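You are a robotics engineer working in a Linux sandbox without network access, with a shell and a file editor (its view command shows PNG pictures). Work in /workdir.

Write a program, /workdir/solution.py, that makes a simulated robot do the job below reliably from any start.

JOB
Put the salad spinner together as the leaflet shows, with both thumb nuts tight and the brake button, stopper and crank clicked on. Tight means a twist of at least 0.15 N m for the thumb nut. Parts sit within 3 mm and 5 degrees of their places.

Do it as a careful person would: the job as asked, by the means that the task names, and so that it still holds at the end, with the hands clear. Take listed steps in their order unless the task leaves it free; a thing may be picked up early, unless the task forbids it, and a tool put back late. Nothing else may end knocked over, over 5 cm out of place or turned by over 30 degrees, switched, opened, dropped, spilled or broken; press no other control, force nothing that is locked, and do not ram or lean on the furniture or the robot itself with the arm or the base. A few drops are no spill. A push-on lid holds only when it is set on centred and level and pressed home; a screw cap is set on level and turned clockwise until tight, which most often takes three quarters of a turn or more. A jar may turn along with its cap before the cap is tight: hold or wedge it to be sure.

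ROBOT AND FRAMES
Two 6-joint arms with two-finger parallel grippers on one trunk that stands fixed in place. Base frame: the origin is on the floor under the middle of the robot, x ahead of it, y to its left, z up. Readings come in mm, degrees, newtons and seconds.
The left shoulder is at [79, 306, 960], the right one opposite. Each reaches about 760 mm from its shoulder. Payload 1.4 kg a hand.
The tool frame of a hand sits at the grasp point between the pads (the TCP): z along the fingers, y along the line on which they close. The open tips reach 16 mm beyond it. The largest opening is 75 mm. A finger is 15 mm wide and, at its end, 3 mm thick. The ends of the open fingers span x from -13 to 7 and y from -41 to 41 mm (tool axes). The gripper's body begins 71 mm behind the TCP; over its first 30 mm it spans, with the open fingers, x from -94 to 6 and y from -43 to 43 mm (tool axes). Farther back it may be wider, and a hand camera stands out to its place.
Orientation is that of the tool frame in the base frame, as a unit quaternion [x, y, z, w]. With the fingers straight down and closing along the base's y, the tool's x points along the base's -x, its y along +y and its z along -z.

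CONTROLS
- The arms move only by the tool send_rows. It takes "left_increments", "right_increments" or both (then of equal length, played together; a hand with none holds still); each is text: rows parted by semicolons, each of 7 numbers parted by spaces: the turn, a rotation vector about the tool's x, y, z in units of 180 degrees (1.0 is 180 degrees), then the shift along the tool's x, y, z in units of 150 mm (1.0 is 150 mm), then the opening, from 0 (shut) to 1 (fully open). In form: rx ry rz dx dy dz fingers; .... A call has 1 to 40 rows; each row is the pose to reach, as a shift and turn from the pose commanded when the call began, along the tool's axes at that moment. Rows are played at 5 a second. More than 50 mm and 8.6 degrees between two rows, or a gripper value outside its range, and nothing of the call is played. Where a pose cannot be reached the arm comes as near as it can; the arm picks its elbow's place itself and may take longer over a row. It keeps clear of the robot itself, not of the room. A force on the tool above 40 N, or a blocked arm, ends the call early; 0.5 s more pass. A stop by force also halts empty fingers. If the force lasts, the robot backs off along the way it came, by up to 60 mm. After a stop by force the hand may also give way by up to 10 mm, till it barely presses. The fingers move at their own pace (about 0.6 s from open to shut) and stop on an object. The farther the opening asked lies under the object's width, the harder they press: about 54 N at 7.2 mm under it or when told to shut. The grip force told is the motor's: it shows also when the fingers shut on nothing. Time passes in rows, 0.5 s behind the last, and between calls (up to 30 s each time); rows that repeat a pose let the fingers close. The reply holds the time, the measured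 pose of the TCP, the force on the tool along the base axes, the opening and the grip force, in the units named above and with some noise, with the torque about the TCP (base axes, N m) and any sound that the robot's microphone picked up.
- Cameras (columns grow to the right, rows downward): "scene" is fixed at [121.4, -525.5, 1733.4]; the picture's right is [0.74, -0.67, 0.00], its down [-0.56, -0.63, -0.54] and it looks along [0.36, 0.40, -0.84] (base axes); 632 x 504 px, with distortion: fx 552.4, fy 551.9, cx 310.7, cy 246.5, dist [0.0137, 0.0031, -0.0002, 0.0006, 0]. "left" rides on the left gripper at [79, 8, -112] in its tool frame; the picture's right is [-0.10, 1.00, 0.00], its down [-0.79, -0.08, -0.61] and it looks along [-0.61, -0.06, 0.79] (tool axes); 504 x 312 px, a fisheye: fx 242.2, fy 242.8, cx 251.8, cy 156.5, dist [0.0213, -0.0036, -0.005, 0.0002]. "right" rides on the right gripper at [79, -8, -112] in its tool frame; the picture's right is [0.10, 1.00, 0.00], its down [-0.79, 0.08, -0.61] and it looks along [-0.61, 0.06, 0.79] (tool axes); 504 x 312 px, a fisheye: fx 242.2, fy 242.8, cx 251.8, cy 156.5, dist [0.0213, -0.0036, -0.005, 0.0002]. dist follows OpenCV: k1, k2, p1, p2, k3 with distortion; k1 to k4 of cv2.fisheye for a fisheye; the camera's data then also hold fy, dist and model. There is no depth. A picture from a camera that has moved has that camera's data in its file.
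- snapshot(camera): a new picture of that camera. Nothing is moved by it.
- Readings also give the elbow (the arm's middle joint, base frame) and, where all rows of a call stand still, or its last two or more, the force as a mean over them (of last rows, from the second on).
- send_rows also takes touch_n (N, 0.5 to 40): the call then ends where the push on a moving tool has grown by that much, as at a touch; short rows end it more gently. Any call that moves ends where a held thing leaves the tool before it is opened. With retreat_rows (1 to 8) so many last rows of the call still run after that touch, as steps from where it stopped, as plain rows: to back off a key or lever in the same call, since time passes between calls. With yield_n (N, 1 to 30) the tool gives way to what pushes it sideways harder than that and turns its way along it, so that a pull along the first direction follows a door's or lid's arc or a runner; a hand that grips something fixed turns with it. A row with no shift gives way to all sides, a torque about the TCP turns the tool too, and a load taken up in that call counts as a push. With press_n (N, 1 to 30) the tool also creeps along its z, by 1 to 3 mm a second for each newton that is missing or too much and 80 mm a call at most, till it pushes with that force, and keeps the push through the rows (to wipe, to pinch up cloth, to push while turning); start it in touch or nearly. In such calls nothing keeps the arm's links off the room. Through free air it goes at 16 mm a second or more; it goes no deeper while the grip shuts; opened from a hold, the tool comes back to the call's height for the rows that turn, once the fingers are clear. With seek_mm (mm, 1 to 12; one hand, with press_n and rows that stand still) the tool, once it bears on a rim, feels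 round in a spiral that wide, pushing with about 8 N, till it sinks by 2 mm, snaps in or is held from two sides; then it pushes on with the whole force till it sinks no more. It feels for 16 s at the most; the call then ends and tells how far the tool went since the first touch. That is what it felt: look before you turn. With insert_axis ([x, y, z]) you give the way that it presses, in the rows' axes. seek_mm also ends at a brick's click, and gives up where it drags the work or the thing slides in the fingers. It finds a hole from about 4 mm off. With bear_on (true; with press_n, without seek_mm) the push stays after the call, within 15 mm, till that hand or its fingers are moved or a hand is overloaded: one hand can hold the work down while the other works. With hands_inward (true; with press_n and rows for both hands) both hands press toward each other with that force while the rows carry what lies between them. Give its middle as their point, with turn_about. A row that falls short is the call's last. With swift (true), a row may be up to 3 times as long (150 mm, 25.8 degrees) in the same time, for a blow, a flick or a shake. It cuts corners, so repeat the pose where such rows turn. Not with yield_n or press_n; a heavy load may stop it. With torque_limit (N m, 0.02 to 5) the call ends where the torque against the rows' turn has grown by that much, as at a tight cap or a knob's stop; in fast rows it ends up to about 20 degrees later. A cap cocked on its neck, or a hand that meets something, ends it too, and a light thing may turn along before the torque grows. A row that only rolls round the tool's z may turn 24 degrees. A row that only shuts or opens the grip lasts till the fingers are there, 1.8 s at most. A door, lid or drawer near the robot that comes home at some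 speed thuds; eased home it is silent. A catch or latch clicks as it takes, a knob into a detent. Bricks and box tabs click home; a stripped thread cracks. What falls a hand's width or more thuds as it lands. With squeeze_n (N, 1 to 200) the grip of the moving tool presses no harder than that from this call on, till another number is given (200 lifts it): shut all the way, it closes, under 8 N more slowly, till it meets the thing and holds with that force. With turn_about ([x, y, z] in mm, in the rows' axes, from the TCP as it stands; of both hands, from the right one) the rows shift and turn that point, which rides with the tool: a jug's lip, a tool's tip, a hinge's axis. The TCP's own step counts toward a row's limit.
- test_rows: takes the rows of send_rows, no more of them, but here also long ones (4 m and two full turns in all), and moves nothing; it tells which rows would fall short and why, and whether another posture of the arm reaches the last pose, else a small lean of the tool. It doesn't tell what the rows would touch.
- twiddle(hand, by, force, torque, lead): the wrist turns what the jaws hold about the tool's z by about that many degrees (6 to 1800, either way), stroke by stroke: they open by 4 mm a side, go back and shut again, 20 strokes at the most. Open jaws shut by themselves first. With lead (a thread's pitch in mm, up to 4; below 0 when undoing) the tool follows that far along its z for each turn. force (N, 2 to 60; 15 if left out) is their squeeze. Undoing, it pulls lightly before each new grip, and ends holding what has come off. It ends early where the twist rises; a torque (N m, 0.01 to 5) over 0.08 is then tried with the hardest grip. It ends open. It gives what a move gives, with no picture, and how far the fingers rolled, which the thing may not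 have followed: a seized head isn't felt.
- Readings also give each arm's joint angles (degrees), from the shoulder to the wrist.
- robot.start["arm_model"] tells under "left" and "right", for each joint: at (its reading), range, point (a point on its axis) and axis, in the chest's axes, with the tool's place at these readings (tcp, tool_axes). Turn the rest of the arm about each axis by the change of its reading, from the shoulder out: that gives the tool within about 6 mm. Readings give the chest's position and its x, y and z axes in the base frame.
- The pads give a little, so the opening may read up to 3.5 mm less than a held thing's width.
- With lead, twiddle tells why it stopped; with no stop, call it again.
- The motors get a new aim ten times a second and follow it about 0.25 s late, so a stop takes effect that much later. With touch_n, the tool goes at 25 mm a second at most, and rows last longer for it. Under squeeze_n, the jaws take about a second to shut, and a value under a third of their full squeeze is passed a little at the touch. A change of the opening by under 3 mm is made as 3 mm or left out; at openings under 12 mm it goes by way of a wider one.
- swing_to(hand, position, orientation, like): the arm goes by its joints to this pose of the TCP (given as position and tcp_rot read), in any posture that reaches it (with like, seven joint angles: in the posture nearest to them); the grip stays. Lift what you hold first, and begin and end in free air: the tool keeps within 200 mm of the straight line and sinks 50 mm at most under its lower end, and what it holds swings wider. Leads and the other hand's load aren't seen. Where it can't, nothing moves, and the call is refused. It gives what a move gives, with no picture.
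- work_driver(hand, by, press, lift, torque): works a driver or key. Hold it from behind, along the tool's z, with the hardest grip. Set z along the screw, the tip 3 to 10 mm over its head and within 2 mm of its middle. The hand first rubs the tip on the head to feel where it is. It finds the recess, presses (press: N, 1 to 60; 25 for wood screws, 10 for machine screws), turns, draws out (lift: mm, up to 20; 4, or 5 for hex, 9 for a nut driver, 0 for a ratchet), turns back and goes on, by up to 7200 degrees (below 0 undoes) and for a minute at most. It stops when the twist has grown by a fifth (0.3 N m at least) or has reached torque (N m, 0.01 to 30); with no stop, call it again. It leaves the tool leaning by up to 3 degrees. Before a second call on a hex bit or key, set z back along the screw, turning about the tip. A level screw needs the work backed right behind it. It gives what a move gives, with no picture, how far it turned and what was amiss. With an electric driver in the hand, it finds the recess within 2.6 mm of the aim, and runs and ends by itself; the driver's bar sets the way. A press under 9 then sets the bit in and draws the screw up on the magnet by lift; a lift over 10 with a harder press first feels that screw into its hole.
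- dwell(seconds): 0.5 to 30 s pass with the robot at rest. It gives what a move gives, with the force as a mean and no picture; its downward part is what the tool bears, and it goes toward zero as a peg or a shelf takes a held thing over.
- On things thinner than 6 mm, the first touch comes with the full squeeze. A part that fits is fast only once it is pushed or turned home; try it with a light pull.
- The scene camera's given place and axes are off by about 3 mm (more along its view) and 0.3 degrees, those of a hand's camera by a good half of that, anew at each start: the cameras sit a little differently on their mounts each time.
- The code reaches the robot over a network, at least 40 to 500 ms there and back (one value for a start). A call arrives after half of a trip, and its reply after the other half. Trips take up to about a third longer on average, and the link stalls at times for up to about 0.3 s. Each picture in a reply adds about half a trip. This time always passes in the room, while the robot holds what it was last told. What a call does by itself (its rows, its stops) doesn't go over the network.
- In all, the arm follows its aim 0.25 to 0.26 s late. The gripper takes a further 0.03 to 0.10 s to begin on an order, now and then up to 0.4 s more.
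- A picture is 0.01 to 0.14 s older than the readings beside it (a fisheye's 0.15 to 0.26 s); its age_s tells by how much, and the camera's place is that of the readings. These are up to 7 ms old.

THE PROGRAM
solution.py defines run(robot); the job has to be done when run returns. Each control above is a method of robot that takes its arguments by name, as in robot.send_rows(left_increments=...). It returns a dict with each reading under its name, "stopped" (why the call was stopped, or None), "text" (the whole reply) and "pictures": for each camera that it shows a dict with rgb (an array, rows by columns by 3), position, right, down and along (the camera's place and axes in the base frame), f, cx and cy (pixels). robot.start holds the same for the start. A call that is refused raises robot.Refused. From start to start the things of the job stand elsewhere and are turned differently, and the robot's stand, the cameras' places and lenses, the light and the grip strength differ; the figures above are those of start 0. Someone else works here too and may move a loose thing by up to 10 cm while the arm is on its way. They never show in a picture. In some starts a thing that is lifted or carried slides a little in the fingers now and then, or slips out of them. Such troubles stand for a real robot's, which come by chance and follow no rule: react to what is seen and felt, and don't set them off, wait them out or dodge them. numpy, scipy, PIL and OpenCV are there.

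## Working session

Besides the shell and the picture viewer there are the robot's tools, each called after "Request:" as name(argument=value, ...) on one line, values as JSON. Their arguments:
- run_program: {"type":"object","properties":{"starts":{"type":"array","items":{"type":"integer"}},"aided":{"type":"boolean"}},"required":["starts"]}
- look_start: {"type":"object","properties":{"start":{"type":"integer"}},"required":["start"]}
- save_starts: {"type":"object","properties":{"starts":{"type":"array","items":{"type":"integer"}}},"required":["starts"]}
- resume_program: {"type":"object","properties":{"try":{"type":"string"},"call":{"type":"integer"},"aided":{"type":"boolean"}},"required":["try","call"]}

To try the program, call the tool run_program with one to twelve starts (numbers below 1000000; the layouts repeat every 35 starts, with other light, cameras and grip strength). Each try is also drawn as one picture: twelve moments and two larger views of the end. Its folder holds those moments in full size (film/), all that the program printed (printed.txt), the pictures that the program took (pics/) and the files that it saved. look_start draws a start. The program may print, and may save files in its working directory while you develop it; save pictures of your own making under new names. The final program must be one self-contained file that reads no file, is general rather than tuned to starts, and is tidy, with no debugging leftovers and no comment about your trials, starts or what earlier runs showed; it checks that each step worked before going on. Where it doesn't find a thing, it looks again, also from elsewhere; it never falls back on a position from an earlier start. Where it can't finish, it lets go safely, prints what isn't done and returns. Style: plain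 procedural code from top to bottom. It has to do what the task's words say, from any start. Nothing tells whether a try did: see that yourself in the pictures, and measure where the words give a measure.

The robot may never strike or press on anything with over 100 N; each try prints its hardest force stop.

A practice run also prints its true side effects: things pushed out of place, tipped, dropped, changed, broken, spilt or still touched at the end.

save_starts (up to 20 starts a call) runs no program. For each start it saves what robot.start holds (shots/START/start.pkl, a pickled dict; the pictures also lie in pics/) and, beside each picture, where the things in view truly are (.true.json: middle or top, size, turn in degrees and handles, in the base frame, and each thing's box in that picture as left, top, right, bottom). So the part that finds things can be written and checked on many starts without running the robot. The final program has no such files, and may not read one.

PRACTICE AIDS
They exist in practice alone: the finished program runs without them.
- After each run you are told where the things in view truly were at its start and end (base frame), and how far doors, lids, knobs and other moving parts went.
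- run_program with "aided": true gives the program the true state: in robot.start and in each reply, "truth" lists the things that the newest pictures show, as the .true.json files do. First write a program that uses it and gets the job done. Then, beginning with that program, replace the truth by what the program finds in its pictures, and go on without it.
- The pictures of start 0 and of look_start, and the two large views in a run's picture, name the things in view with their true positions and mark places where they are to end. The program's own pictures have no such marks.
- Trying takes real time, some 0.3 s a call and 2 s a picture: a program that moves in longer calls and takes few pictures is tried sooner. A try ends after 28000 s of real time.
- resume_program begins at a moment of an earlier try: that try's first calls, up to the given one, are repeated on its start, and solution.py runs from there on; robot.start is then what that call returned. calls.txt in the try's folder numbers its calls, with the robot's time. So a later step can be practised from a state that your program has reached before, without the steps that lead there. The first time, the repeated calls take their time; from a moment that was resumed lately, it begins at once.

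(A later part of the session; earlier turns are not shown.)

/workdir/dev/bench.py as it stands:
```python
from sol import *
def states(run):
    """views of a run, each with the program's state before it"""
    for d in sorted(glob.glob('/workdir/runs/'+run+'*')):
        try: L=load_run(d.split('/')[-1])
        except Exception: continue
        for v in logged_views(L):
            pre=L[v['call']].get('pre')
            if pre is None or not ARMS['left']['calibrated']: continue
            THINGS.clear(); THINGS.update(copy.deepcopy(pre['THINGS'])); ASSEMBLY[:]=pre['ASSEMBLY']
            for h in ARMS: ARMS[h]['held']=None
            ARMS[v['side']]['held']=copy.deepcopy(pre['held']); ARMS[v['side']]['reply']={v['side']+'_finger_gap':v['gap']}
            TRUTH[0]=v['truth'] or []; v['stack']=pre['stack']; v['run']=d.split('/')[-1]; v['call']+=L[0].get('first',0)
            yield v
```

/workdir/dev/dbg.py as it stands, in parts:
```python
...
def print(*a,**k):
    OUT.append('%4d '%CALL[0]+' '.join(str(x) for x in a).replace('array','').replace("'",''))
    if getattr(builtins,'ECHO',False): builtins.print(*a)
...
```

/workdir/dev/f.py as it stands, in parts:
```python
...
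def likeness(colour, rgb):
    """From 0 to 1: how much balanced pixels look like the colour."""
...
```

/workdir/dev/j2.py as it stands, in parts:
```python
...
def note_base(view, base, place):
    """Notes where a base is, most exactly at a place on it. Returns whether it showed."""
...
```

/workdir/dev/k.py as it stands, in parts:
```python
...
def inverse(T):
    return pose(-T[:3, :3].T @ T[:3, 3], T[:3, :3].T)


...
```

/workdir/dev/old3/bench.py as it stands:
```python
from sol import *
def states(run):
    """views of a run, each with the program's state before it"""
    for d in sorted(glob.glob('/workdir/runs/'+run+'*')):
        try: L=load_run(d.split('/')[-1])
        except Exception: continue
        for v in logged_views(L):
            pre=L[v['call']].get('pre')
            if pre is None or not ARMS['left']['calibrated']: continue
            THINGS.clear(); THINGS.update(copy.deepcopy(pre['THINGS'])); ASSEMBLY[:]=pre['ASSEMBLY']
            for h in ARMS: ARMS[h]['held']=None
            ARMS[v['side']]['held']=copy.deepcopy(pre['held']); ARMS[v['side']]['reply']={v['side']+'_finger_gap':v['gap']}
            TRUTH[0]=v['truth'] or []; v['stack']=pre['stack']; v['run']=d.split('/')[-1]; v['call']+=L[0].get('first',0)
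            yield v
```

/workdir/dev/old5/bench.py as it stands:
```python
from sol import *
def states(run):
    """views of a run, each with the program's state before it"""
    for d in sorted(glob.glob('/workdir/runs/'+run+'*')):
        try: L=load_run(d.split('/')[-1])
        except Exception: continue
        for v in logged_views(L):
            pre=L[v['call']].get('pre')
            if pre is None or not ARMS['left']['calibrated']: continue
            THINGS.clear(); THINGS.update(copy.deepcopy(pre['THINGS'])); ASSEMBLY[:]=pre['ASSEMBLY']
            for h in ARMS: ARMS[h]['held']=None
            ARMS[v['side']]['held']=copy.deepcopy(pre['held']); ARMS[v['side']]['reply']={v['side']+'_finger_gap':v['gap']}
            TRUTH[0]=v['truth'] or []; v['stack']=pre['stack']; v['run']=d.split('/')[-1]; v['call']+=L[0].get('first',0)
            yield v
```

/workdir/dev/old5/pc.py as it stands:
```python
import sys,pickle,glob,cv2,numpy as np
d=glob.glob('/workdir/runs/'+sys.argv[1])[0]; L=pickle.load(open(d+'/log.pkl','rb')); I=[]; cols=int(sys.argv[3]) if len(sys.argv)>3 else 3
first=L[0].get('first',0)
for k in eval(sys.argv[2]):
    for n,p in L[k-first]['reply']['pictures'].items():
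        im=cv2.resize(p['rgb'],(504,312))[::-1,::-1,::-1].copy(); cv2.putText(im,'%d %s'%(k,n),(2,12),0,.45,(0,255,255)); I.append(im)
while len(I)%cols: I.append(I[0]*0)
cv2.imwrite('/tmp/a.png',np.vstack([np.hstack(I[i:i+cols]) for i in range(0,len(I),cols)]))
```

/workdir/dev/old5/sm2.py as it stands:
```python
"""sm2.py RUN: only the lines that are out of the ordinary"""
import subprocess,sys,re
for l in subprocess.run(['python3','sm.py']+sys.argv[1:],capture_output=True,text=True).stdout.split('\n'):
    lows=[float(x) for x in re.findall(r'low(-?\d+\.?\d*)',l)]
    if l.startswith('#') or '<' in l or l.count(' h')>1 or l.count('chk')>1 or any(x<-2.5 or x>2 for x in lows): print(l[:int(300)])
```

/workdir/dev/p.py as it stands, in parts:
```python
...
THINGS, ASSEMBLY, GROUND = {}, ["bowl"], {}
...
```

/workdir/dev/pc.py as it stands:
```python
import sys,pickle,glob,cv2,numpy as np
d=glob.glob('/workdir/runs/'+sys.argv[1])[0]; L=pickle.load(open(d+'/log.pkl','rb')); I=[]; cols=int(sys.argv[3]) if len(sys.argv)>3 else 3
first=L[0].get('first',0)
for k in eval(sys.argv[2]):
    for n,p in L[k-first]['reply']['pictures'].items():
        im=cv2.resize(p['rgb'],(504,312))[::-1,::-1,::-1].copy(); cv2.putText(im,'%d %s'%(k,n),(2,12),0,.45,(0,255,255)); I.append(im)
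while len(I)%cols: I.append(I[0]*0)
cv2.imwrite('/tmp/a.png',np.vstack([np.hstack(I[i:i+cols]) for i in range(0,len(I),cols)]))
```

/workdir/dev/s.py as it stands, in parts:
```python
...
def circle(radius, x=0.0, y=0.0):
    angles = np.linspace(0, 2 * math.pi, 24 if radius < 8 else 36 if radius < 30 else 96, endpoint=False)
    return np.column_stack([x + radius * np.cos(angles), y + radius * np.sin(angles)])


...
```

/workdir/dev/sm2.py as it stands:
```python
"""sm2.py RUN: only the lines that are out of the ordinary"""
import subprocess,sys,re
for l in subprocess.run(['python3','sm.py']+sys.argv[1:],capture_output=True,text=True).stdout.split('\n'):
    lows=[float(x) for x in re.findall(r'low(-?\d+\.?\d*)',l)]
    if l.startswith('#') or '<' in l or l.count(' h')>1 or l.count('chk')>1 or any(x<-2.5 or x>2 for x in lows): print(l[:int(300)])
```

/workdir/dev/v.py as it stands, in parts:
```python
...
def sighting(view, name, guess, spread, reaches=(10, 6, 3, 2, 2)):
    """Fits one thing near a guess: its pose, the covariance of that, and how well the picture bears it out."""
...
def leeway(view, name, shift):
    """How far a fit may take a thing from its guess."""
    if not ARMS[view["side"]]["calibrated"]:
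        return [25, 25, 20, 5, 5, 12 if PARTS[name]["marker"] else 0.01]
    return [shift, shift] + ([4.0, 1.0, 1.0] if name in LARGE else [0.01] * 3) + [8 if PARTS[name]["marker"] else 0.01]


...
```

Request:
run_program(starts=[62,45,74,49,69,72,42,63,71,76,54,64], aided=true)

```text
start 62: the program ran to its end; ended at 2189 s after 948 calls; force stops 0; side effects: none; picture: runs/040_start62/film.png
truly, at the start (base frame, mm): spinner bowl middle [580.0, 41.0, 790.0], turned 83.0 degrees; spinner basket middle [572.0, 397.0, 792.0], turned -88.0 degrees; spinner lid middle [601.0, -240.0, 758.0], turned -90.0 degrees; yellow pinion middle [444.0, 427.0, 755.0], turned -88.0 degrees; blue idler gear middle [447.0, 357.0, 755.0], turned -88.0 degrees; white drive gear middle [451.0, 272.0, 766.0], turned -88.0 degrees; gear cover middle [577.0, 255.0, 753.0], turned -88.0 degrees; brake spring middle [450.0, -20.0, 753.0], turned -94.0 degrees; thumb nut middle [586.0, -386.0, 758.0], turned -90.0 degrees; thumb nut middle [528.0, -386.0, 758.0], turned -90.0 degrees; crank wheel middle [659.0, -385.0, 761.0], turned -90.0 degrees; brake button middle [473.0, -292.0, 754.0], turned -90.0 degrees; rinse stopper middle [474.0, -349.0, 754.0], turned -90.0 degrees; first spinner tray middle [528.0, 335.0, 748.0], turned -88.0 degrees; second spinner tray middle [573.0, -286.0, 747.0], turned -90.0 degrees
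truly, at the end (base frame, mm): spinner bowl middle [454.0, 109.0, 790.0], turned -35.0 degrees; spinner basket middle [457.0, 114.0, 798.0], turned -96.0 degrees; spinner lid middle [453.0, 110.0, 838.0], turned -35.0 degrees; gear cover middle [479.0, 99.0, 843.0], turned -35.0 degrees; thumb nut middle [474.0, 159.0, 853.0], turned -40.0 degrees; thumb nut middle [421.0, 84.0, 853.0], turned -59.0 degrees; crank wheel middle [501.0, 84.0, 873.0], turned -32.0 degrees; brake button middle [413.0, 146.0, 854.0], turned -37.0 degrees; rinse stopper middle [454.0, 48.0, 845.0], turned -34.0 degrees; first spinner tray middle [528.0, 335.0, 748.0], turned -88.0 degrees; second spinner tray middle [572.0, -286.0, 747.0], turned -90.0 degrees
 948 all done; troubles: [ 321 trouble: the right arm cant reach its aim]

start 45: the program ran to its end; ended at 2247 s after 963 calls; force stops 0; side effects: none; picture: runs/040_start45/film.png
truly, at the start (base frame, mm): spinner bowl middle [524.0, 35.0, 790.0], turned 115.0 degrees; spinner basket middle [576.0, 403.0, 792.0], turned -90.0 degrees; spinner lid middle [598.0, -206.0, 758.0], turned -85.0 degrees; yellow pinion middle [451.0, 439.0, 755.0], turned -90.0 degrees; blue idler gear middle [450.0, 369.0, 755.0], turned -90.0 degrees; white drive gear middle [450.0, 284.0, 766.0], turned -90.0 degrees; gear cover middle [576.0, 261.0, 753.0], turned -90.0 degrees; brake spring middle [400.0, -109.0, 753.0], turned -32.0 degrees; thumb nut middle [595.0, -353.0, 758.0], turned -85.0 degrees; thumb nut middle [537.0, -358.0, 758.0], turned -85.0 degrees; crank wheel middle [667.0, -347.0, 761.0], turned -85.0 degrees; brake button middle [475.0, -267.0, 754.0], turned -85.0 degrees; rinse stopper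 middle [480.0, -324.0, 754.0], turned -85.0 degrees; first spinner tray middle [530.0, 343.0, 748.0], turned -90.0 degrees
truly, at the end (base frame, mm): spinner bowl middle [451.0, 33.0, 790.0], turned 24.0 degrees; spinner basket middle [448.0, 39.0, 798.0], turned -156.0 degrees; spinner lid middle [452.0, 33.0, 838.0], turned 24.0 degrees; gear cover middle [473.0, 50.0, 843.0], turned 24.0 degrees; thumb nut middle [419.0, 75.0, 853.0], turned -65.0 degrees; thumb nut middle [457.0, -9.0, 853.0], turned -73.0 degrees; crank wheel middle [498.0, 60.0, 873.0], turned -34.0 degrees; brake button middle [400.0, 16.0, 854.0], turned -46.0 degrees; rinse stopper middle [505.0, 2.0, 845.0], turned -44.0 degrees; first spinner tray middle [530.0, 343.0, 748.0], turned -90.0 degrees; second spinner tray middle [574.0, -254.0, 747.0], turned -85.0 degrees
 963 all done; troubles: [ 133 trouble: the right arm was stopped: stopped in row 11 (right hand]

start 74: the program ran to its end; ended at 2630 s after 1028 calls; force stops 0; side effects: none; picture: runs/040_start74/film.png
truly, at the start (base frame, mm): spinner bowl middle [412.0, -34.0, 790.0], turned 86.0 degrees; spinner basket middle [561.0, 309.0, 792.0], turned -87.0 degrees; spinner lid middle [541.0, -272.0, 758.0], turned -84.0 degrees; yellow pinion middle [433.0, 338.0, 755.0], turned -87.0 degrees; blue idler gear middle [436.0, 268.0, 755.0], turned -87.0 degrees; white drive gear middle [441.0, 183.0, 766.0], turned -87.0 degrees; gear cover middle [567.0, 167.0, 753.0], turned -87.0 degrees; brake spring middle [363.0, -158.0, 753.0], turned -103.0 degrees; thumb nut middle [540.0, -418.0, 758.0], turned -84.0 degrees; thumb nut middle [482.0, -424.0, 758.0], turned -84.0 degrees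; crank wheel middle [613.0, -411.0, 761.0], turned -84.0 degrees; brake button middle [419.0, -335.0, 754.0], turned -84.0 degrees; rinse stopper middle [425.0, -392.0, 754.0], turned -84.0 degrees; second spinner tray middle [518.0, -320.0, 747.0], turned -84.0 degrees; first spinner tray middle [518.0, 247.0, 748.0], turned -87.0 degrees
truly, at the end (base frame, mm): spinner bowl middle [411.0, -35.0, 790.0], turned 83.0 degrees; spinner basket middle [405.0, -34.0, 798.0], turned -156.0 degrees; spinner lid middle [411.0, -35.0, 838.0], turned 83.0 degrees; blue idler gear middle [408.0, -12.0, 839.0], turned 174.0 degrees; white drive gear middle [412.0, 20.0, 850.0], turned -97.0 degrees; gear cover middle [408.0, -8.0, 843.0], turned 83.0 degrees; thumb nut middle [449.0, -52.0, 853.0], turned -72.0 degrees; thumb nut middle [358.0, -40.0, 853.0], turned -69.0 degrees; crank wheel middle [412.0, 20.0, 873.0], turned -42.0 degrees; brake button middle [398.0, -87.0, 854.0], turned -45.0 degrees; rinse stopper middle [465.0, -5.0, 845.0], turned -33.0 degrees; second spinner tray middle [518.0, -320.0, 747.0], turned -84.0 degrees; first spinner tray middle [518.0, 247.0, 748.0], turned -87.0 degrees
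1028 all done; troubles: [ 250 trouble: the left arm cant reach its aim,  279 trouble: the left arm cant reach its aim]

start 49: the program ran to its end; ended at 2228 s after 924 calls; force stops 0; side effects: none; picture: runs/040_start49/film.png
truly, at the start (base frame, mm): spinner bowl middle [555.0, -72.0, 790.0], turned -78.0 degrees; spinner basket middle [565.0, 260.0, 792.0], turned -88.0 degrees; spinner lid middle [608.0, -370.0, 758.0], turned -101.0 degrees; yellow pinion middle [438.0, 290.0, 755.0], turned -88.0 degrees; blue idler gear middle [441.0, 220.0, 755.0], turned -88.0 degrees; white drive gear middle [443.0, 135.0, 766.0], turned -88.0 degrees; gear cover middle [570.0, 118.0, 753.0], turned -88.0 degrees; brake spring middle [447.0, -207.0, 753.0], turned -85.0 degrees; thumb nut middle [566.0, -510.0, 758.0], turned -101.0 degrees; thumb nut middle [509.0, -499.0, 758.0], turned -101.0 degrees; crank wheel middle [637.0, -524.0, 761.0], turned -101.0 degrees; brake button middle [473.0, -396.0, 754.0], turned -101.0 degrees; rinse stopper middle [463.0, -452.0, 754.0], turned -101.0 degrees; first spinner tray middle [521.0, 198.0, 748.0], turned -88.0 degrees; second spinner tray middle [572.0, -410.0, 747.0], turned -101.0 degrees
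truly, at the end (base frame, mm): spinner bowl middle [448.0, -23.0, 790.0], turned -136.0 degrees; spinner basket middle [452.0, -27.0, 798.0], turned -136.0 degrees; spinner lid middle [447.0, -22.0, 838.0], turned -137.0 degrees; white drive gear middle [412.0, -63.0, 850.0], turned -133.0 degrees; gear cover middle [432.0, -45.0, 843.0], turned -137.0 degrees; brake spring middle [491.0, 10.0, 847.0], turned -59.0 degrees; thumb nut middle [492.0, -53.0, 853.0], turned -63.0 degrees; thumb nut middle [429.0, 15.0, 853.0], turned -72.0 degrees; crank wheel middle [412.0, -63.0, 873.0], turned -69.0 degrees; brake button middle [491.0, 10.0, 854.0], turned -58.0 degrees; rinse stopper middle [387.0, -10.0, 845.0], turned -42.0 degrees; second spinner tray middle [571.0, -409.0, 747.0], turned -101.0 degrees; first spinner tray middle [521.0, 198.0, 748.0], turned -88.0 degrees
 924 all done; troubles: []

start 69: the program ran to its end; ended at 2711 s after 1111 calls; force stops 0; side effects: none; picture: runs/040_start69/film.png
truly, at the start (base frame, mm): spinner bowl middle [464.0, -1.0, 790.0], turned 112.0 degrees; spinner basket middle [568.0, 343.0, 792.0], turned -92.0 degrees; spinner lid middle [586.0, -247.0, 758.0], turned -91.0 degrees; yellow pinion middle [443.0, 383.0, 755.0], turned -92.0 degrees; blue idler gear middle [440.0, 313.0, 755.0], turned -92.0 degrees; white drive gear middle [437.0, 228.0, 766.0], turned -92.0 degrees; gear cover middle [562.0, 201.0, 753.0], turned -92.0 degrees; brake spring middle [438.0, -212.0, 757.0], turned -48.0 degrees; thumb nut middle [569.0, -393.0, 758.0], turned -91.0 degrees; thumb nut middle [511.0, -392.0, 758.0], turned -91.0 degrees; crank wheel middle [642.0, -394.0, 761.0], turned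 -91.0 degrees; brake button middle [458.0, -297.0, 754.0], turned -91.0 degrees; rinse stopper middle [457.0, -354.0, 754.0], turned -91.0 degrees; second spinner tray middle [558.0, -293.0, 747.0], turned -91.0 degrees; first spinner tray middle [519.0, 285.0, 748.0], turned -92.0 degrees
truly, at the end (base frame, mm): spinner bowl middle [438.0, -50.0, 790.0], turned -151.0 degrees; spinner basket middle [441.0, -55.0, 798.0], turned -152.0 degrees; spinner lid middle [437.0, -49.0, 838.0], turned -151.0 degrees; blue idler gear middle [421.0, -66.0, 839.0], turned -75.0 degrees; white drive gear middle [393.0, -81.0, 850.0], turned -152.0 degrees; gear cover middle [416.0, -69.0, 843.0], turned -151.0 degrees; thumb nut middle [473.0, -89.0, 853.0], turned -84.0 degrees; thumb nut middle [428.0, -9.0, 853.0], turned -71.0 degrees; crank wheel middle [393.0, -81.0, 873.0], turned -28.0 degrees; brake button middle [487.0, -28.0, 854.0], turned -62.0 degrees; rinse stopper middle [382.0, -24.0, 845.0], turned -61.0 degrees; first spinner tray middle [519.0, 285.0, 748.0], turned -92.0 degrees; second spinner tray middle [557.0, -293.0, 747.0], turned -91.0 degrees
1111 all done; troubles: [1015 trouble: the stopper wont go into its place]

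start 72: the program ran to its end; ended at 2265 s after 901 calls; force stops 0; side effects: none; picture: runs/040_start72/film.png
truly, at the start (base frame, mm): spinner bowl middle [561.0, -20.0, 790.0], turned 66.0 degrees; spinner basket middle [563.0, 349.0, 792.0], turned -91.0 degrees; spinner lid middle [622.0, -284.0, 758.0], turned -92.0 degrees; yellow pinion middle [437.0, 387.0, 755.0], turned -91.0 degrees; blue idler gear middle [436.0, 317.0, 755.0], turned -91.0 degrees; white drive gear middle [434.0, 232.0, 766.0], turned -91.0 degrees; gear cover middle [559.0, 207.0, 753.0], turned -91.0 degrees; brake spring middle [413.0, -71.0, 753.0], turned -175.0 degrees; thumb nut middle [600.0, -429.0, 758.0], turned -92.0 degrees; thumb nut middle [542.0, -427.0, 758.0], turned -92.0 degrees; crank wheel middle [673.0, -432.0, 761.0], turned -92.0 degrees; brake button middle [492.0, -330.0, 754.0], turned -92.0 degrees; rinse stopper middle [490.0, -387.0, 754.0], turned -92.0 degrees; first spinner tray middle [515.0, 290.0, 748.0], turned -91.0 degrees
truly, at the end (base frame, mm): spinner bowl middle [446.0, 58.0, 790.0], turned 12.0 degrees; spinner basket middle [445.0, 64.0, 798.0], turned -108.0 degrees; spinner lid middle [447.0, 57.0, 838.0], turned 12.0 degrees; gear cover middle [471.0, 69.0, 843.0], turned 12.0 degrees; thumb nut middle [425.0, 106.0, 853.0], turned -63.0 degrees; thumb nut middle [443.0, 16.0, 853.0], turned -64.0 degrees; crank wheel middle [498.0, 74.0, 873.0], turned -51.0 degrees; brake button middle [393.0, 52.0, 854.0], turned -51.0 degrees; rinse stopper middle [492.0, 16.0, 845.0], turned -51.0 degrees; first spinner tray middle [515.0, 290.0, 748.0], turned -91.0 degrees; second spinner tray middle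 [591.0, -328.0, 747.0], turned -92.0 degrees
 901 all done; troubles: []

start 42: the program ran to its end; ended at 2322 s after 959 calls; force stops 0; side effects: none; picture: runs/040_start42/film.png
truly, at the start (base frame, mm): spinner bowl middle [536.0, -24.0, 790.0], turned -91.0 degrees; spinner basket middle [529.0, 321.0, 792.0], turned -94.0 degrees; spinner lid middle [524.0, -306.0, 758.0], turned -89.0 degrees; yellow pinion middle [406.0, 364.0, 755.0], turned -94.0 degrees; blue idler gear middle [402.0, 294.0, 755.0], turned -94.0 degrees; white drive gear middle [396.0, 209.0, 766.0], turned -94.0 degrees; gear cover middle [521.0, 180.0, 753.0], turned -94.0 degrees; brake spring middle [354.0, -94.0, 753.0], turned -55.0 degrees; thumb nut middle [512.0, -452.0, 758.0], turned -89.0 degrees; thumb nut middle [454.0, -454.0, 758.0], turned -89.0 degrees; crank wheel middle [585.0, -451.0, 761.0], turned -89.0 degrees; brake button middle [397.0, -360.0, 754.0], turned -89.0 degrees; rinse stopper middle [399.0, -417.0, 754.0], turned -89.0 degrees; first spinner tray middle [480.0, 264.0, 748.0], turned -94.0 degrees; second spinner tray middle [497.0, -353.0, 747.0], turned -89.0 degrees
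truly, at the end (base frame, mm): spinner bowl middle [408.0, 30.0, 790.0], turned 54.0 degrees; spinner basket middle [403.0, 34.0, 798.0], turned -127.0 degrees; spinner lid middle [409.0, 31.0, 838.0], turned 53.0 degrees; white drive gear middle [436.0, 78.0, 850.0], turned -120.0 degrees; gear cover middle [420.0, 56.0, 843.0], turned 53.0 degrees; brake spring middle [371.0, -9.0, 847.0], turned -16.0 degrees; thumb nut middle [433.0, -3.0, 853.0], turned -64.0 degrees; thumb nut middle [360.0, 52.0, 853.0], turned -46.0 degrees; crank wheel middle [436.0, 78.0, 873.0], turned -6.0 degrees; brake button middle [371.0, -9.0, 854.0], turned -32.0 degrees; rinse stopper middle [470.0, 30.0, 845.0], turned -21.0 degrees; second spinner tray middle [497.0, -353.0, 747.0], turned -89.0 degrees; first spinner tray middle [480.0, 264.0, 748.0], turned -94.0 degrees
 959 all done; troubles: []

start 63: the program ran to its end; ended at 2113 s after 896 calls; force stops 0; side effects: none; picture: runs/040_start63/film.png
truly, at the start (base frame, mm): spinner bowl middle [514.0, 54.0, 790.0], turned -89.0 degrees; spinner basket middle [556.0, 369.0, 792.0], turned -90.0 degrees; spinner lid middle [542.0, -197.0, 758.0], turned -83.0 degrees; yellow pinion middle [430.0, 405.0, 755.0], turned -90.0 degrees; blue idler gear middle [430.0, 335.0, 755.0], turned -90.0 degrees; white drive gear middle [429.0, 250.0, 766.0], turned -90.0 degrees; gear cover middle [555.0, 227.0, 753.0], turned -90.0 degrees; brake spring middle [368.0, -60.0, 753.0], turned 108.0 degrees; thumb nut middle [545.0, -343.0, 758.0], turned -83.0 degrees; thumb nut middle [487.0, -351.0, 758.0], turned -83.0 degrees; crank wheel middle [617.0, -334.0, 761.0], turned -83.0 degrees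; brake button middle [422.0, -263.0, 754.0], turned -83.0 degrees; rinse stopper middle [429.0, -320.0, 754.0], turned -83.0 degrees; second spinner tray middle [520.0, -246.0, 747.0], turned -83.0 degrees; first spinner tray middle [510.0, 310.0, 748.0], turned -90.0 degrees
truly, at the end (base frame, mm): spinner bowl middle [424.0, 86.0, 790.0], turned -121.0 degrees; spinner basket middle [430.0, 83.0, 798.0], turned -123.0 degrees; spinner lid middle [424.0, 85.0, 838.0], turned -122.0 degrees; white drive gear middle [401.0, 36.0, 850.0], turned -122.0 degrees; gear cover middle [415.0, 59.0, 843.0], turned -121.0 degrees; brake spring middle [458.0, 127.0, 847.0], turned 138.0 degrees; thumb nut middle [397.0, 116.0, 853.0], turned -52.0 degrees; thumb nut middle [475.0, 68.0, 853.0], turned -64.0 degrees; crank wheel middle [401.0, 36.0, 873.0], turned -59.0 degrees; brake button middle [458.0, 128.0, 854.0], turned -40.0 degrees; rinse stopper middle [363.0, 81.0, 845.0], turned -25.0 degrees; first spinner tray middle [509.0, 310.0, 748.0], turned -90.0 degrees; second spinner tray middle [520.0, -246.0, 747.0], turned -83.0 degrees
 896 all done; troubles: [ 506 trouble: the first nut isnt on its stud]

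start 71: the program ran to its end; ended at 2189 s after 966 calls; force stops 0; side effects: none; picture: runs/040_start71/film.png
truly, at the start (base frame, mm): spinner bowl middle [429.0, 49.0, 790.0], turned -107.0 degrees; spinner basket middle [477.0, 388.0, 792.0], turned -87.0 degrees; spinner lid middle [484.0, -235.0, 758.0], turned -73.0 degrees; yellow pinion middle [349.0, 416.0, 755.0], turned -87.0 degrees; blue idler gear middle [353.0, 346.0, 755.0], turned -87.0 degrees; white drive gear middle [357.0, 262.0, 766.0], turned -87.0 degrees; gear cover middle [484.0, 246.0, 753.0], turned -87.0 degrees; brake spring middle [493.0, -90.0, 753.0], turned -99.0 degrees; thumb nut middle [512.0, -379.0, 758.0], turned -73.0 degrees; thumb nut middle [457.0, -397.0, 758.0], turned -73.0 degrees; crank wheel middle [582.0, -357.0, 761.0], turned -73.0 degrees; brake button middle [377.0, -322.0, 754.0], turned -73.0 degrees; rinse stopper middle [394.0, -377.0, 754.0], turned -73.0 degrees; first spinner tray middle [434.0, 326.0, 748.0], turned -87.0 degrees; second spinner tray middle [471.0, -287.0, 747.0], turned -73.0 degrees; green napkin middle [621.0, 608.0, 757.0], its own corners [[702.0, 669.0, 741.0], [646.0, 568.0, 741.0], [628.0, 462.0, 741.0], [509.0, 689.0, 741.0]], 40% lying open
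truly, at the end (base frame, mm): spinner bowl middle [362.0, 11.0, 790.0], turned -33.0 degrees; spinner basket middle [365.0, 16.0, 798.0], turned -153.0 degrees; spinner lid middle [361.0, 12.0, 838.0], turned -33.0 degrees; white drive gear middle [410.0, -12.0, 850.0], turned -159.0 degrees; gear cover middle [387.0, 3.0, 843.0], turned -33.0 degrees; brake spring middle [320.0, 46.0, 847.0], turned -76.0 degrees; thumb nut middle [330.0, -15.0, 853.0], turned -44.0 degrees; thumb nut middle [379.0, 62.0, 853.0], turned -40.0 degrees; crank wheel middle [410.0, -12.0, 873.0], turned -33.0 degrees; brake button middle [319.0, 46.0, 854.0], turned -16.0 degrees; rinse stopper middle [365.0, -50.0, 845.0], turned -14.0 degrees; first spinner tray middle [434.0, 326.0, 748.0], turned -87.0 degrees; second spinner tray middle [471.0, -287.0, 747.0], turned -73.0 degrees
 966 all done; troubles: [ 380 trouble: the lid isnt where it was,  486 trouble: the lid isnt where it was,  508 trouble: the lid isnt where it was]

start 76: the program ran to its end; ended at 2317 s after 916 calls; force stops 0; side effects: none; picture: runs/040_start76/film.png
truly, at the start (base frame, mm): spinner bowl middle [417.0, 7.0, 790.0], turned -70.0 degrees; spinner basket middle [546.0, 345.0, 792.0], turned -90.0 degrees; spinner lid middle [566.0, -237.0, 758.0], turned -84.0 degrees; yellow pinion middle [420.0, 380.0, 755.0], turned -90.0 degrees; blue idler gear middle [420.0, 310.0, 755.0], turned -90.0 degrees; white drive gear middle [420.0, 225.0, 766.0], turned -90.0 degrees; gear cover middle [546.0, 203.0, 753.0], turned -90.0 degrees; brake spring middle [416.0, -196.0, 757.0], turned 53.0 degrees; thumb nut middle [565.0, -384.0, 758.0], turned -84.0 degrees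; thumb nut middle [507.0, -390.0, 758.0], turned -84.0 degrees; crank wheel middle [637.0, -377.0, 761.0], turned -84.0 degrees; brake button middle [444.0, -300.0, 754.0], turned -84.0 degrees; rinse stopper middle [450.0, -357.0, 754.0], turned -84.0 degrees; first spinner tray middle [500.0, 285.0, 748.0], turned -90.0 degrees; second spinner tray middle [543.0, -286.0, 747.0], turned -84.0 degrees
truly, at the end (base frame, mm): spinner bowl middle [410.0, -6.0, 790.0], turned -90.0 degrees; spinner basket middle [415.0, -6.0, 798.0], turned -151.0 degrees; spinner lid middle [409.0, -6.0, 838.0], turned -90.0 degrees; gear cover middle [415.0, -33.0, 843.0], turned -90.0 degrees; brake spring middle [415.0, 48.0, 847.0], turned 84.0 degrees; thumb nut middle [369.0, 5.0, 853.0], turned -83.0 degrees; thumb nut middle [461.0, 6.0, 853.0], turned -79.0 degrees; crank wheel middle [416.0, -60.0, 873.0], turned -25.0 degrees; brake button middle [415.0, 48.0, 854.0], turned -40.0 degrees; rinse stopper middle [360.0, -43.0, 845.0], turned -55.0 degrees; first spinner tray middle [500.0, 287.0, 748.0], turned -90.0 degrees; second spinner tray middle [542.0, -286.0, 747.0], turned -85.0 degrees
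 916 all done; troubles: []

start 54: the program ran to its end; ended at 2162 s after 893 calls; force stops 0; side effects: none; picture: runs/040_start54/film.png
truly, at the start (base frame, mm): spinner bowl middle [478.0, -144.0, 790.0], turned -90.0 degrees; spinner basket middle [514.0, 174.0, 792.0], turned -86.0 degrees; spinner lid middle [523.0, -454.0, 758.0], turned -88.0 degrees; yellow pinion middle [386.0, 201.0, 755.0], turned -86.0 degrees; blue idler gear middle [391.0, 131.0, 755.0], turned -86.0 degrees; white drive gear middle [396.0, 46.0, 766.0], turned -86.0 degrees; gear cover middle [523.0, 33.0, 753.0], turned -86.0 degrees; brake spring middle [377.0, -276.0, 753.0], turned -158.0 degrees; thumb nut middle [513.0, -600.0, 758.0], turned -88.0 degrees; thumb nut middle [455.0, -602.0, 758.0], turned -88.0 degrees; crank wheel middle [586.0, -598.0, 761.0], turned -88.0 degrees; brake button middle [397.0, -509.0, 754.0], turned -88.0 degrees; rinse stopper middle [399.0, -566.0, 754.0], turned -88.0 degrees; first spinner tray middle [472.0, 112.0, 748.0], turned -86.0 degrees; second spinner tray middle [497.0, -501.0, 747.0], turned -88.0 degrees
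truly, at the end (base frame, mm): spinner bowl middle [477.0, -137.0, 790.0], turned -99.0 degrees; spinner basket middle [483.0, -139.0, 798.0], turned -100.0 degrees; spinner lid middle [476.0, -137.0, 838.0], turned -100.0 degrees; yellow pinion middle [482.0, -139.0, 839.0], turned -161.0 degrees; blue idler gear middle [478.0, -160.0, 839.0], turned -66.0 degrees; white drive gear middle [473.0, -192.0, 850.0], turned -92.0 degrees; gear cover middle [478.0, -166.0, 843.0], turned -100.0 degrees; brake spring middle [492.0, -86.0, 847.0], turned -139.0 degrees; thumb nut middle [529.0, -135.0, 853.0], turned -97.0 degrees; thumb nut middle [439.0, -119.0, 853.0], turned -47.0 degrees; crank wheel middle [473.0, -192.0, 873.0], turned -36.0 degrees; brake button middle [491.0, -85.0, 854.0], turned -24.0 degrees; rinse stopper middle [421.0, -164.0, 845.0], turned -39.0 degrees; second spinner tray middle [496.0, -500.0, 747.0], turned -88.0 degrees; first spinner tray middle [472.0, 111.0, 748.0], turned -86.0 degrees; green napkin middle [621.0, 408.0, 757.0], its own corners [[702.0, 469.0, 741.0], [646.0, 368.0, 741.0], [628.0, 262.0, 741.0], [509.0, 489.0, 741.0]], 40% lying open
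 893 all done; troubles: []

start 64: the program ran to its end; ended at 1254 s after 528 calls; force stops 0; side effects: none; picture: runs/040_start64/film.png
truly, at the start (base frame, mm): spinner bowl middle [408.0, -146.0, 790.0], turned 65.0 degrees; spinner basket middle [469.0, 197.0, 792.0], turned -90.0 degrees; spinner lid middle [480.0, -395.0, 758.0], turned -78.0 degrees; yellow pinion middle [343.0, 232.0, 755.0], turned -90.0 degrees; blue idler gear middle [343.0, 162.0, 755.0], turned -90.0 degrees; white drive gear middle [343.0, 77.0, 766.0], turned -90.0 degrees; gear cover middle [468.0, 55.0, 753.0], turned -90.0 degrees; brake spring middle [565.0, -233.0, 753.0], turned -15.0 degrees; thumb nut middle [494.0, -542.0, 758.0], turned -78.0 degrees; thumb nut middle [437.0, -553.0, 758.0], turned -78.0 degrees; crank wheel middle [565.0, -527.0, 761.0], turned -78.0 degrees; brake button middle [365.0, -471.0, 754.0], turned -78.0 degrees; rinse stopper middle [376.0, -527.0, 754.0], turned -78.0 degrees; first spinner tray middle [423.0, 137.0, 748.0], turned -90.0 degrees; second spinner tray middle [462.0, -446.0, 747.0], turned -78.0 degrees
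truly, at the end (base frame, mm): spinner bowl middle [359.0, -111.0, 790.0], turned 57.0 degrees; spinner basket middle [353.0, -107.0, 798.0], turned -123.0 degrees; spinner lid middle [358.0, -111.0, 838.0], turned 57.0 degrees; white drive gear middle [382.0, -62.0, 850.0], turned -126.0 degrees; gear cover middle [366.0, -84.0, 843.0], turned 57.0 degrees; brake spring middle [565.0, -233.0, 753.0], turned -15.0 degrees; thumb nut middle [308.0, -93.0, 859.0], turned -7.0 degrees; thumb nut middle [437.0, -553.0, 758.0], turned -78.0 degrees; crank wheel middle [565.0, -527.0, 761.0], turned -78.0 degrees; brake button middle [365.0, -471.0, 754.0], turned -78.0 degrees; rinse stopper middle [376.0, -527.0, 754.0], turned -78.0 degrees; second spinner tray middle [462.0, -446.0, 747.0], turned -78.0 degrees; first spinner tray middle [423.0, 138.0, 748.0], turned -90.0 degrees; green napkin middle [621.0, 408.0, 757.0], its own corners [[702.0, 469.0, 741.0], [646.0, 368.0, 741.0], [628.0, 262.0, 741.0], [509.0, 489.0, 741.0]], 40% lying open
 528 FAILED Trouble(fit the first nut)
```

```bash
cd /workdir/dev; python3 sm2.py 040 | cut -c1-420
```

```text
##### 040_start42
```

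```bash
cd /workdir/dev; cat sm2.py; cat > sa.sh <<'E'
#!/bin/bash
for d in /workdir/runs/$1*; do python3 sm2.py $(basename $d) | cut -c1-${2:-420}; done
E
chmod +x sa.sh; ./sa.sh 040
```

```text
"""sm2.py RUN: only the lines that are out of the ordinary"""
import subprocess,sys,re
for l in subprocess.run(['python3','sm.py']+sys.argv[1:],capture_output=True,text=True).stdout.split('\n'):
    lows=[float(x) for x in re.findall(r'low(-?\d+\.?\d*)',l)]
    if l.startswith('#') or '<' in l or l.count(' h')>1 or l.count('chk')>1 or any(x<-2.5 or x>2 for x in lows): print(l[:int(300)])
##### 040_start42
##### 040_start45
##### 040_start49
##### 040_start54
##### 040_start62
bowl       78 l c3.2 t13 low3.6
##### 040_start63
##### 040_start64
##### 040_start69
##### 040_start71
##### 040_start72
##### 040_start74
##### 040_start76
```

```bash
cd /workdir/dev; cat sm.py; python3 sm.py 040_start64 2>&1 | tail -5 | cut -c1-300
```

```text
"""sm.py RUN... : one line per part"""
import sys,glob,re
for d in sorted(sum((glob.glob('/workdir/runs/'+a+'*') for a in sys.argv[1:]),[])):
    try: T=open(d+'/out.txt').read().split('\n')
    except Exception: continue
    print('#####',d.split('/')[-1]); cur=[]; E=lambda l:[float(x) for x in re.search(r'E\[(\S+) (\S+) (\S+)',l).groups()] if 'E[' in l else None
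    held=None; prev=''; lastlook=None
    for l in T:
        w=l[5:].split()
        if not w: continue
        if w[0]=='plan': cur.append('%s c%s t%s'%(re.search(r'(left|right)',l).group(1)[0],re.search(r'cost (\S+)',l).group(1),w[-1])); picked=False
        elif w[0]=='pick': lastlook=E(l)
        elif w[0]=='lowered' and not picked: picked=True; cur.append('low%s'%re.search(r'\[(.*?)\]',l).group(1).split()[2])
        elif w[0]=='held': held=E(l); hq=re.search(r'q(\d\.\d+)',l).group(1); rel=None
        elif w[0]=='base': base=E(l)
        elif w[0]=='insert':
            cur.append('q%s rel(%s) h%s'%(hq,' '.join('%.1f'%(a-b) for a,b in zip(held,base)) if held and base else '',w[-1]) if not cur[-1].startswith(('q','h')) else 'h'+w[-1])
        elif w[0]=='check': cur.append('chk '+re.search(r'(True|False) q\S+',l).group(0).replace('True ','')+' '+','.join(re.search(r'\[(.*?)\]',l).group(1).split()[:3])+' '+(re.search(r'R\[.*\]',l) or [''])[0])
        elif w[0] in('push','trouble:','FAILED') or (w[0]=='!!' and 'snap' not in l): cur.append('<'+l.strip()[:70]+'>')
        elif w[0]=='==':
            if cur and len(cur)>0: print(' '.join(w[1:-4])[:10].ljust(10),w[-3],' '.join(cur)[:330])
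            cur=[]
    if cur: print('...',' '.join(cur)[:400])
Traceback (most recent call last):
  File "/workdir/dev/sm.py", line 18, in <module>
    elif w[0]=='check': cur.append('chk '+re.search(r'(True|False) q\S+',l).group(0).replace('True ','')+' '+','.join(re.search(r'\[(.*?)\]',l).group(1).split()[:3])+' '+(re.search(r'R\[.*\]',l) or [''])[0])
                                          ^^^^^^^^^^^^^^^^^^^^^^^^^^^^^^^^^^^^^^^
AttributeError: 'NoneType' object has no attribute 'group'
```

```bash
cd /workdir/dev; sed -i "s/(True|False) q\\\\S+/q\\\\d\\\\S+/" sm.py; ./sa.sh 040
```

```text
##### 040_start42
lid        184 r c1.0 t0 low3.4 q0.84 rel(-1.5 -0.2 1.1) h-0.1 chk q0.83 -0.4,0.1,1.9 R[-0.1 -0.0 1.2 y1 t0]
button     873 r c0.3 t8 low0.6 q0.84 rel(-0.7 0.0 -0.1) h8.9 h-0.2
crank      955 r c2.4 t24 low0.1 q0.70 rel(-1.6 -3.8 0.5) h9.3 h-0.3
##### 040_start45
basket     114 l c2.3 t24 low2.8 q0.74 rel(-0.6 1.6 2.7) h2.8 chk q0.86 -0.7,-0.8,2.3 R[-0.6 0.1 1.0 y179 t0]
lid        183 r c3.8 t24 low0.4 <133   !! stopped in row 11 (right hand): the held thing left the tool;> <133 trouble: the right arm was stopped: stopped in row 11 (right hand)> r c3.8 t24 low-0.7 q0.75 rel(0.1 -1.3 -0.3) h0.3 chk q0.77 -0.1,-3.5,0.4 R[-1.4 -0.3 1.2 y0 t0]
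button     857 r c0.3 t8 low-0.4 q0.82 rel(-1.5 -1.0 1.7) h9.1 h0.3
crank      959 r c4.0 t32 low1.9 q0.73 rel(0.5 0.4 -0.7) h8.1 h-1.2 <950   push crank left most 22>
##### 040_start49
cover      297 l c8.3 t8 low3.4 q0.88 rel(0.4 0.0 1.5) h-1.3 chk q0.90 -0.6,0.4,0.3 R[-0.2 -1.6 -1.0 y-0 t0]
button     852 r c3.6 t24 low-0.5 q0.64 rel(-0.8 -0.6 1.0) h8.1 h-0.4
##### 040_start54
drive gear 255 r c3.5 t8 low0.2 q0.56 rel(1.6 0.5 -0.8) h7.6 h-2.2 chk q0.66 0.,-1.1,0. R[0.9 -0.3 -1.0 y6 t0]
##### 040_start62
bowl       78 l c3.2 t13 low3.6
first nut  389 r c8.2 t40 low0.8 <321 trouble: the right arm cant reach its aim> r c8.4 t40 low-1.1 q0.91 rel() h4.1 h-0.9 chk q0.62 -0.8,0.4,0. R[-0.1 0.7 -1.0 y20 t0]
crank      944 r c6.3 t40 low-0.8 q0.74 rel(-0.3 -0.3 -0.9) h-1.4 <934   push crank left most 24>
##### 040_start63
first nutT 525 <506 trouble: the first nut isnt on its stud>
##### 040_start64
... r c1.0 t16 low0.1 q0.48 rel(0.7 0.1 0.0) h-1.2 chk q0.44 0.,-0.6,-0. R[-0.1 -0.6 -1.0 y-64 t0] chk q0.43 0.3,-1.6,-0. R[-0.1 -0.6 -1.0 y-64 t0] chk q0.39 -1.,0.3,-0. R[-0.1 -0.6 -1.0 y-64 t0] <345 trouble: the first nut doesnt show in its place> <389 trouble: the first nut wasnt found> <423 trou
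##### 040_start69
button     826 r c2.3 t24 low-0.6 q0.71 rel(0.0 -0.1 1.1) h8.0 h-0.8
stopper    1074 r c0.3 t8 low0.6 q0.91 rel(-0.4 0.4 1.9) h7.7 h7.6 h8.1 h8.0 h7.9 h7.7 h7.9 h7.1 h8.1 h7.1 h6.7 h7.6 <1015 trouble: the stopper wont go into its place> r c0.3 t8 low-0.4 q0.87 rel(-0.7 0.3 1.2) h7.3 h1.5
##### 040_start71
first nutT 527 <380 trouble: the lid isnt where it was> <486 trouble: the lid isnt where it was> <508 trouble: the lid isnt where it was>
button     856 r c0.5 t8 low-0.7 q0.72 rel(-0.1 -1.1 1.1) h8.2 h8.9 h8.1 h0.2
stopper    908 r c0.3 t8 low0.6 q0.87 rel(-0.9 -0.5 1.0) h6.9 h1.1
crank      962 r c1.0 t16 low-0.6 q0.74 rel(-1.4 -1.2 0.2) h9.6 h-0.3
##### 040_start72
crank      898 r c6.5 t40 low0.9 q0.64 rel(0.1 -0.7 -1.0) h-0.9 <887   push crank left most 26>
##### 040_start74
cover      335 l c13.4 t0 low-1.3 <250 trouble: the left arm cant reach its aim> l c11.2 t0 low0.9 <279 trouble: the left arm cant reach its aim> l c9.6 t0 low-3.6 q0.81 rel(-0.5 0.9 0.4) h-0.6 chk q0.89 0.6,-0.8,0.6 R[-1.2 -0.5 -1.0 y-1 t0]
spring     925 r c5.7 t32 low-0.2 q0.69 rel(0.9 1.2 0.1) h3.7 h4.1 h4.0 h15.9 h14.7 h15.4 h15.2 h15.8 h1.6 chk q0.60 0.4,0.2,0. R[0.6 0.3 -3.0 y147 t0]
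##### 040_start76
spring     792 r c1.1 t16 low1.1 q0.69 rel(0.2 -0.3 1.0) h7.2 h-0.8 chk q0.90 -0.6,-0.2,-0. R[1.1 -0.4 -3.0 y174 t0]
button     844 r c1.1 t16 low-0.1 q0.68 rel(-0.3 -1.7 1.7) h10.5 h0.1
```

```bash
cd /workdir/dev; echo 64; grep -v "^ *[0-9]*     " ../runs/040_start64/out.txt | awk '$1>=312 && $1<=362' | cut -c1-150; python3 pc.py 040_start64 "[327,341,343,345]" 2
```

```text
64
 312   pick look first nut q0.86 [-1.3 -1.9  0.  -0.   0.  -0. ] E[2.7 0.9 -0.0 y0 t0]
 314   pick look first nut q0.89 [-0.4 -0.2  0.  -0.   0.  -0. ] E[2.4 0.7 -0.1 y0 t0]
 319   lowered 3 [ 0.7  0.2  0.1 -0.1 -0.3 -0. ] [-0.6, -0.4, 1.6]
 322   held first nut q0.82 [-0.6 -0.4 -0.   0.3 -0.1 -0. ] gap 23.4 E[3.4 1.6 -0.0 y0 t3]
 324   held first nut q0.70 [-0.3  0.2 -0.   0.4  0.2 -0. ] gap 23.4 E[-1.1 2.0 -0.4 y0 t1]
 324   base lid (q0.88, ([ 0.5, -0.2,  0.1,  0.5,  0.3, -0. ]), E[-1.9 1.5 0.3 y1 t0])
 326   held first nut q0.48 [-0.   0.1 -0.   0.2  0.1 -0. ] gap 23.4 E[-1.9 1.9 0.2 y0 t1]
 326   base lid (q0.90, ([-0.7,  0.5, -0.4,  0.5,  0.2,  0.1]), E[-2.6 1.8 0.2 y1 t0])
 333   lowered 3 [ 0.1 -0.4 -6.  -0.8  0.5 -0.1] [-1.8, -1.6, 2.3]
 336   insert first nut try 0 0 0 height -1.2
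 341   base lid (q0.88, ([-1.3, -1.8,  0.1,  0.2,  0.3, -0.1]), E[-2.9 0.9 0.6 y1 t0])
 341   check first nut right q0.44 [ 0.  -0.6 -0.   0.  -0.   0. ] R[-0.1 -0.6 -1.0 y-64 t0]
 343   base lid (q0.88, ([ 0.3,  1.2, -0.1,  0.2,  0.2, -0.1]), E[-2.5 2.1 0.8 y1 t0])
 343   check first nut right q0.43 [ 0.3 -1.6 -0.   0.  -0.  -0. ] R[-0.1 -0.6 -1.0 y-64 t0]
 345   base lid (q0.94, ([ 0.7, -0.8, -0.5,  0.7,  0.3,  0.1]), E[-1.7 1.2 0.5 y1 t0])
 345   check first nut right q0.39 [-1.   0.3 -0.   0.  -0.  -0. ] R[-0.1 -0.6 -1.0 y-64 t0]
 345 trouble: the first nut doesnt show in its place
 350   look lid right (q0.85, ([-0.1,  0.2, -0.5,  0.2,  0.3, -0.2]), E[-1.8 1.2 0.4 y0 t0])
 352   look first nut right None
 354   look first nut right None
 356   look first nut right None
 358   look first nut right None
 360   look first nut right None
```

View /tmp/a.png

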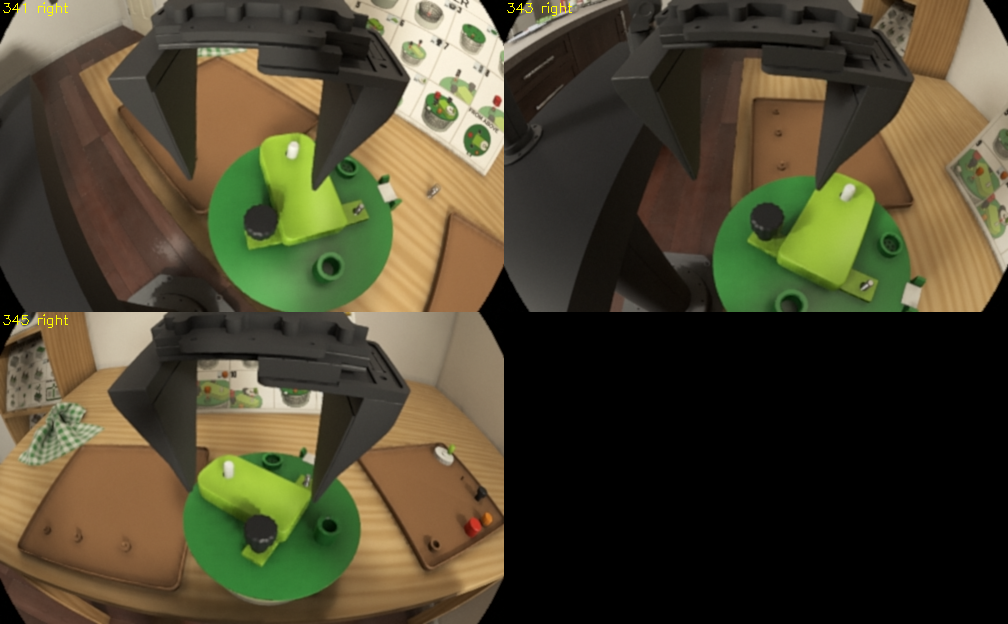

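```bash
cd /workdir/dev; cat > t63.py <<'E'
from bench import *
import sol; sol.print=lambda *a,**k:None
I=[]
for v in states('040_start64'):
    if v['call'] in (341,343,345):
        note_base(v,'lid',inverse(THINGS['lid'])@THINGS['first nut'])
        s=sol.sighting(v,'first nut',THINGS['first nut'],leeway(v,'first nut',3),(6,4,3,2,2))
        e,t,w=v['matches'][0]; c=e['pixel'].mean(0).astype(int)
        for img in (v['image'],np.dstack([likeness('black',v['image'])*255]*3)):
            im=cv2.resize(np.clip(img[c[1]-30:c[1]+30,c[0]-30:c[0]+30],0,255).astype(np.uint8),None,fx=6,fy=6,interpolation=cv2.INTER_NEAREST)[...,::-1].copy()
            for p,q,ww in zip(e['pixel'],t,w):
                cv2.circle(im,tuple(((p-c+30.5)*6).astype(int).tolist()),2,(0,255,255) if ww>0.2 else (0,0,255),-1)
                if ww>0.2: cv2.circle(im,tuple(((q-c+30.5)*6).astype(int).tolist()),1,(255,0,255),-1)
            I.append(im)
        print(s['quality'],v['image'][c[1],c[0]],v['image'][c[1],c[0]-22:c[0]-8].round().tolist())
cv2.imwrite('/tmp/a.png',np.vstack([np.hstack(I[::2]),np.hstack(I[1::2])]))
E
python3 t63.py
```

```text
0.4423076923076923 [40.73 40.1  39.7 ] [[118.0, 156.0, 46.0], [119.0, 159.0, 49.0], [119.0, 158.0, 49.0], [112.0, 151.0, 46.0], [105.0, 141.0, 47.0], [90.0, 118.0, 46.0], [68.0, 87.0, 38.0], [47.0, 56.0, 29.0], [36.0, 40.0, 29.0], [36.0, 37.0, 34.0], [38.0, 38.0, 37.0], [40.0, 39.0, 39.0], [39.0, 39.0, 39.0], [39.0, 39.0, 38.0]]
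0.42780748663101603 [45.   45.51 43.77] [[43.0, 81.0, 43.0], [43.0, 83.0, 44.0], [44.0, 85.0, 44.0], [47.0, 89.0, 46.0], [50.0, 91.0, 49.0], [54.0, 89.0, 51.0], [53.0, 76.0, 46.0], [42.0, 54.0, 34.0], [35.0, 40.0, 29.0], [38.0, 39.0, 34.0], [40.0, 41.0, 38.0], [44.0, 43.0, 43.0], [46.0, 44.0, 45.0], [45.0, 46.0, 45.0]]
0.3860294117647059 [44.19 44.36 43.52] [[133.0, 179.0, 54.0], [128.0, 173.0, 51.0], [123.0, 167.0, 49.0], [116.0, 159.0, 49.0], [108.0, 145.0, 52.0], [88.0, 118.0, 51.0], [64.0, 81.0, 42.0], [50.0, 59.0, 42.0], [49.0, 52.0, 46.0], [47.0, 49.0, 47.0], [46.0, 48.0, 47.0], [47.0, 48.0, 46.0], [46.0, 45.0, 45.0], [45.0, 44.0, 42.0]]
```

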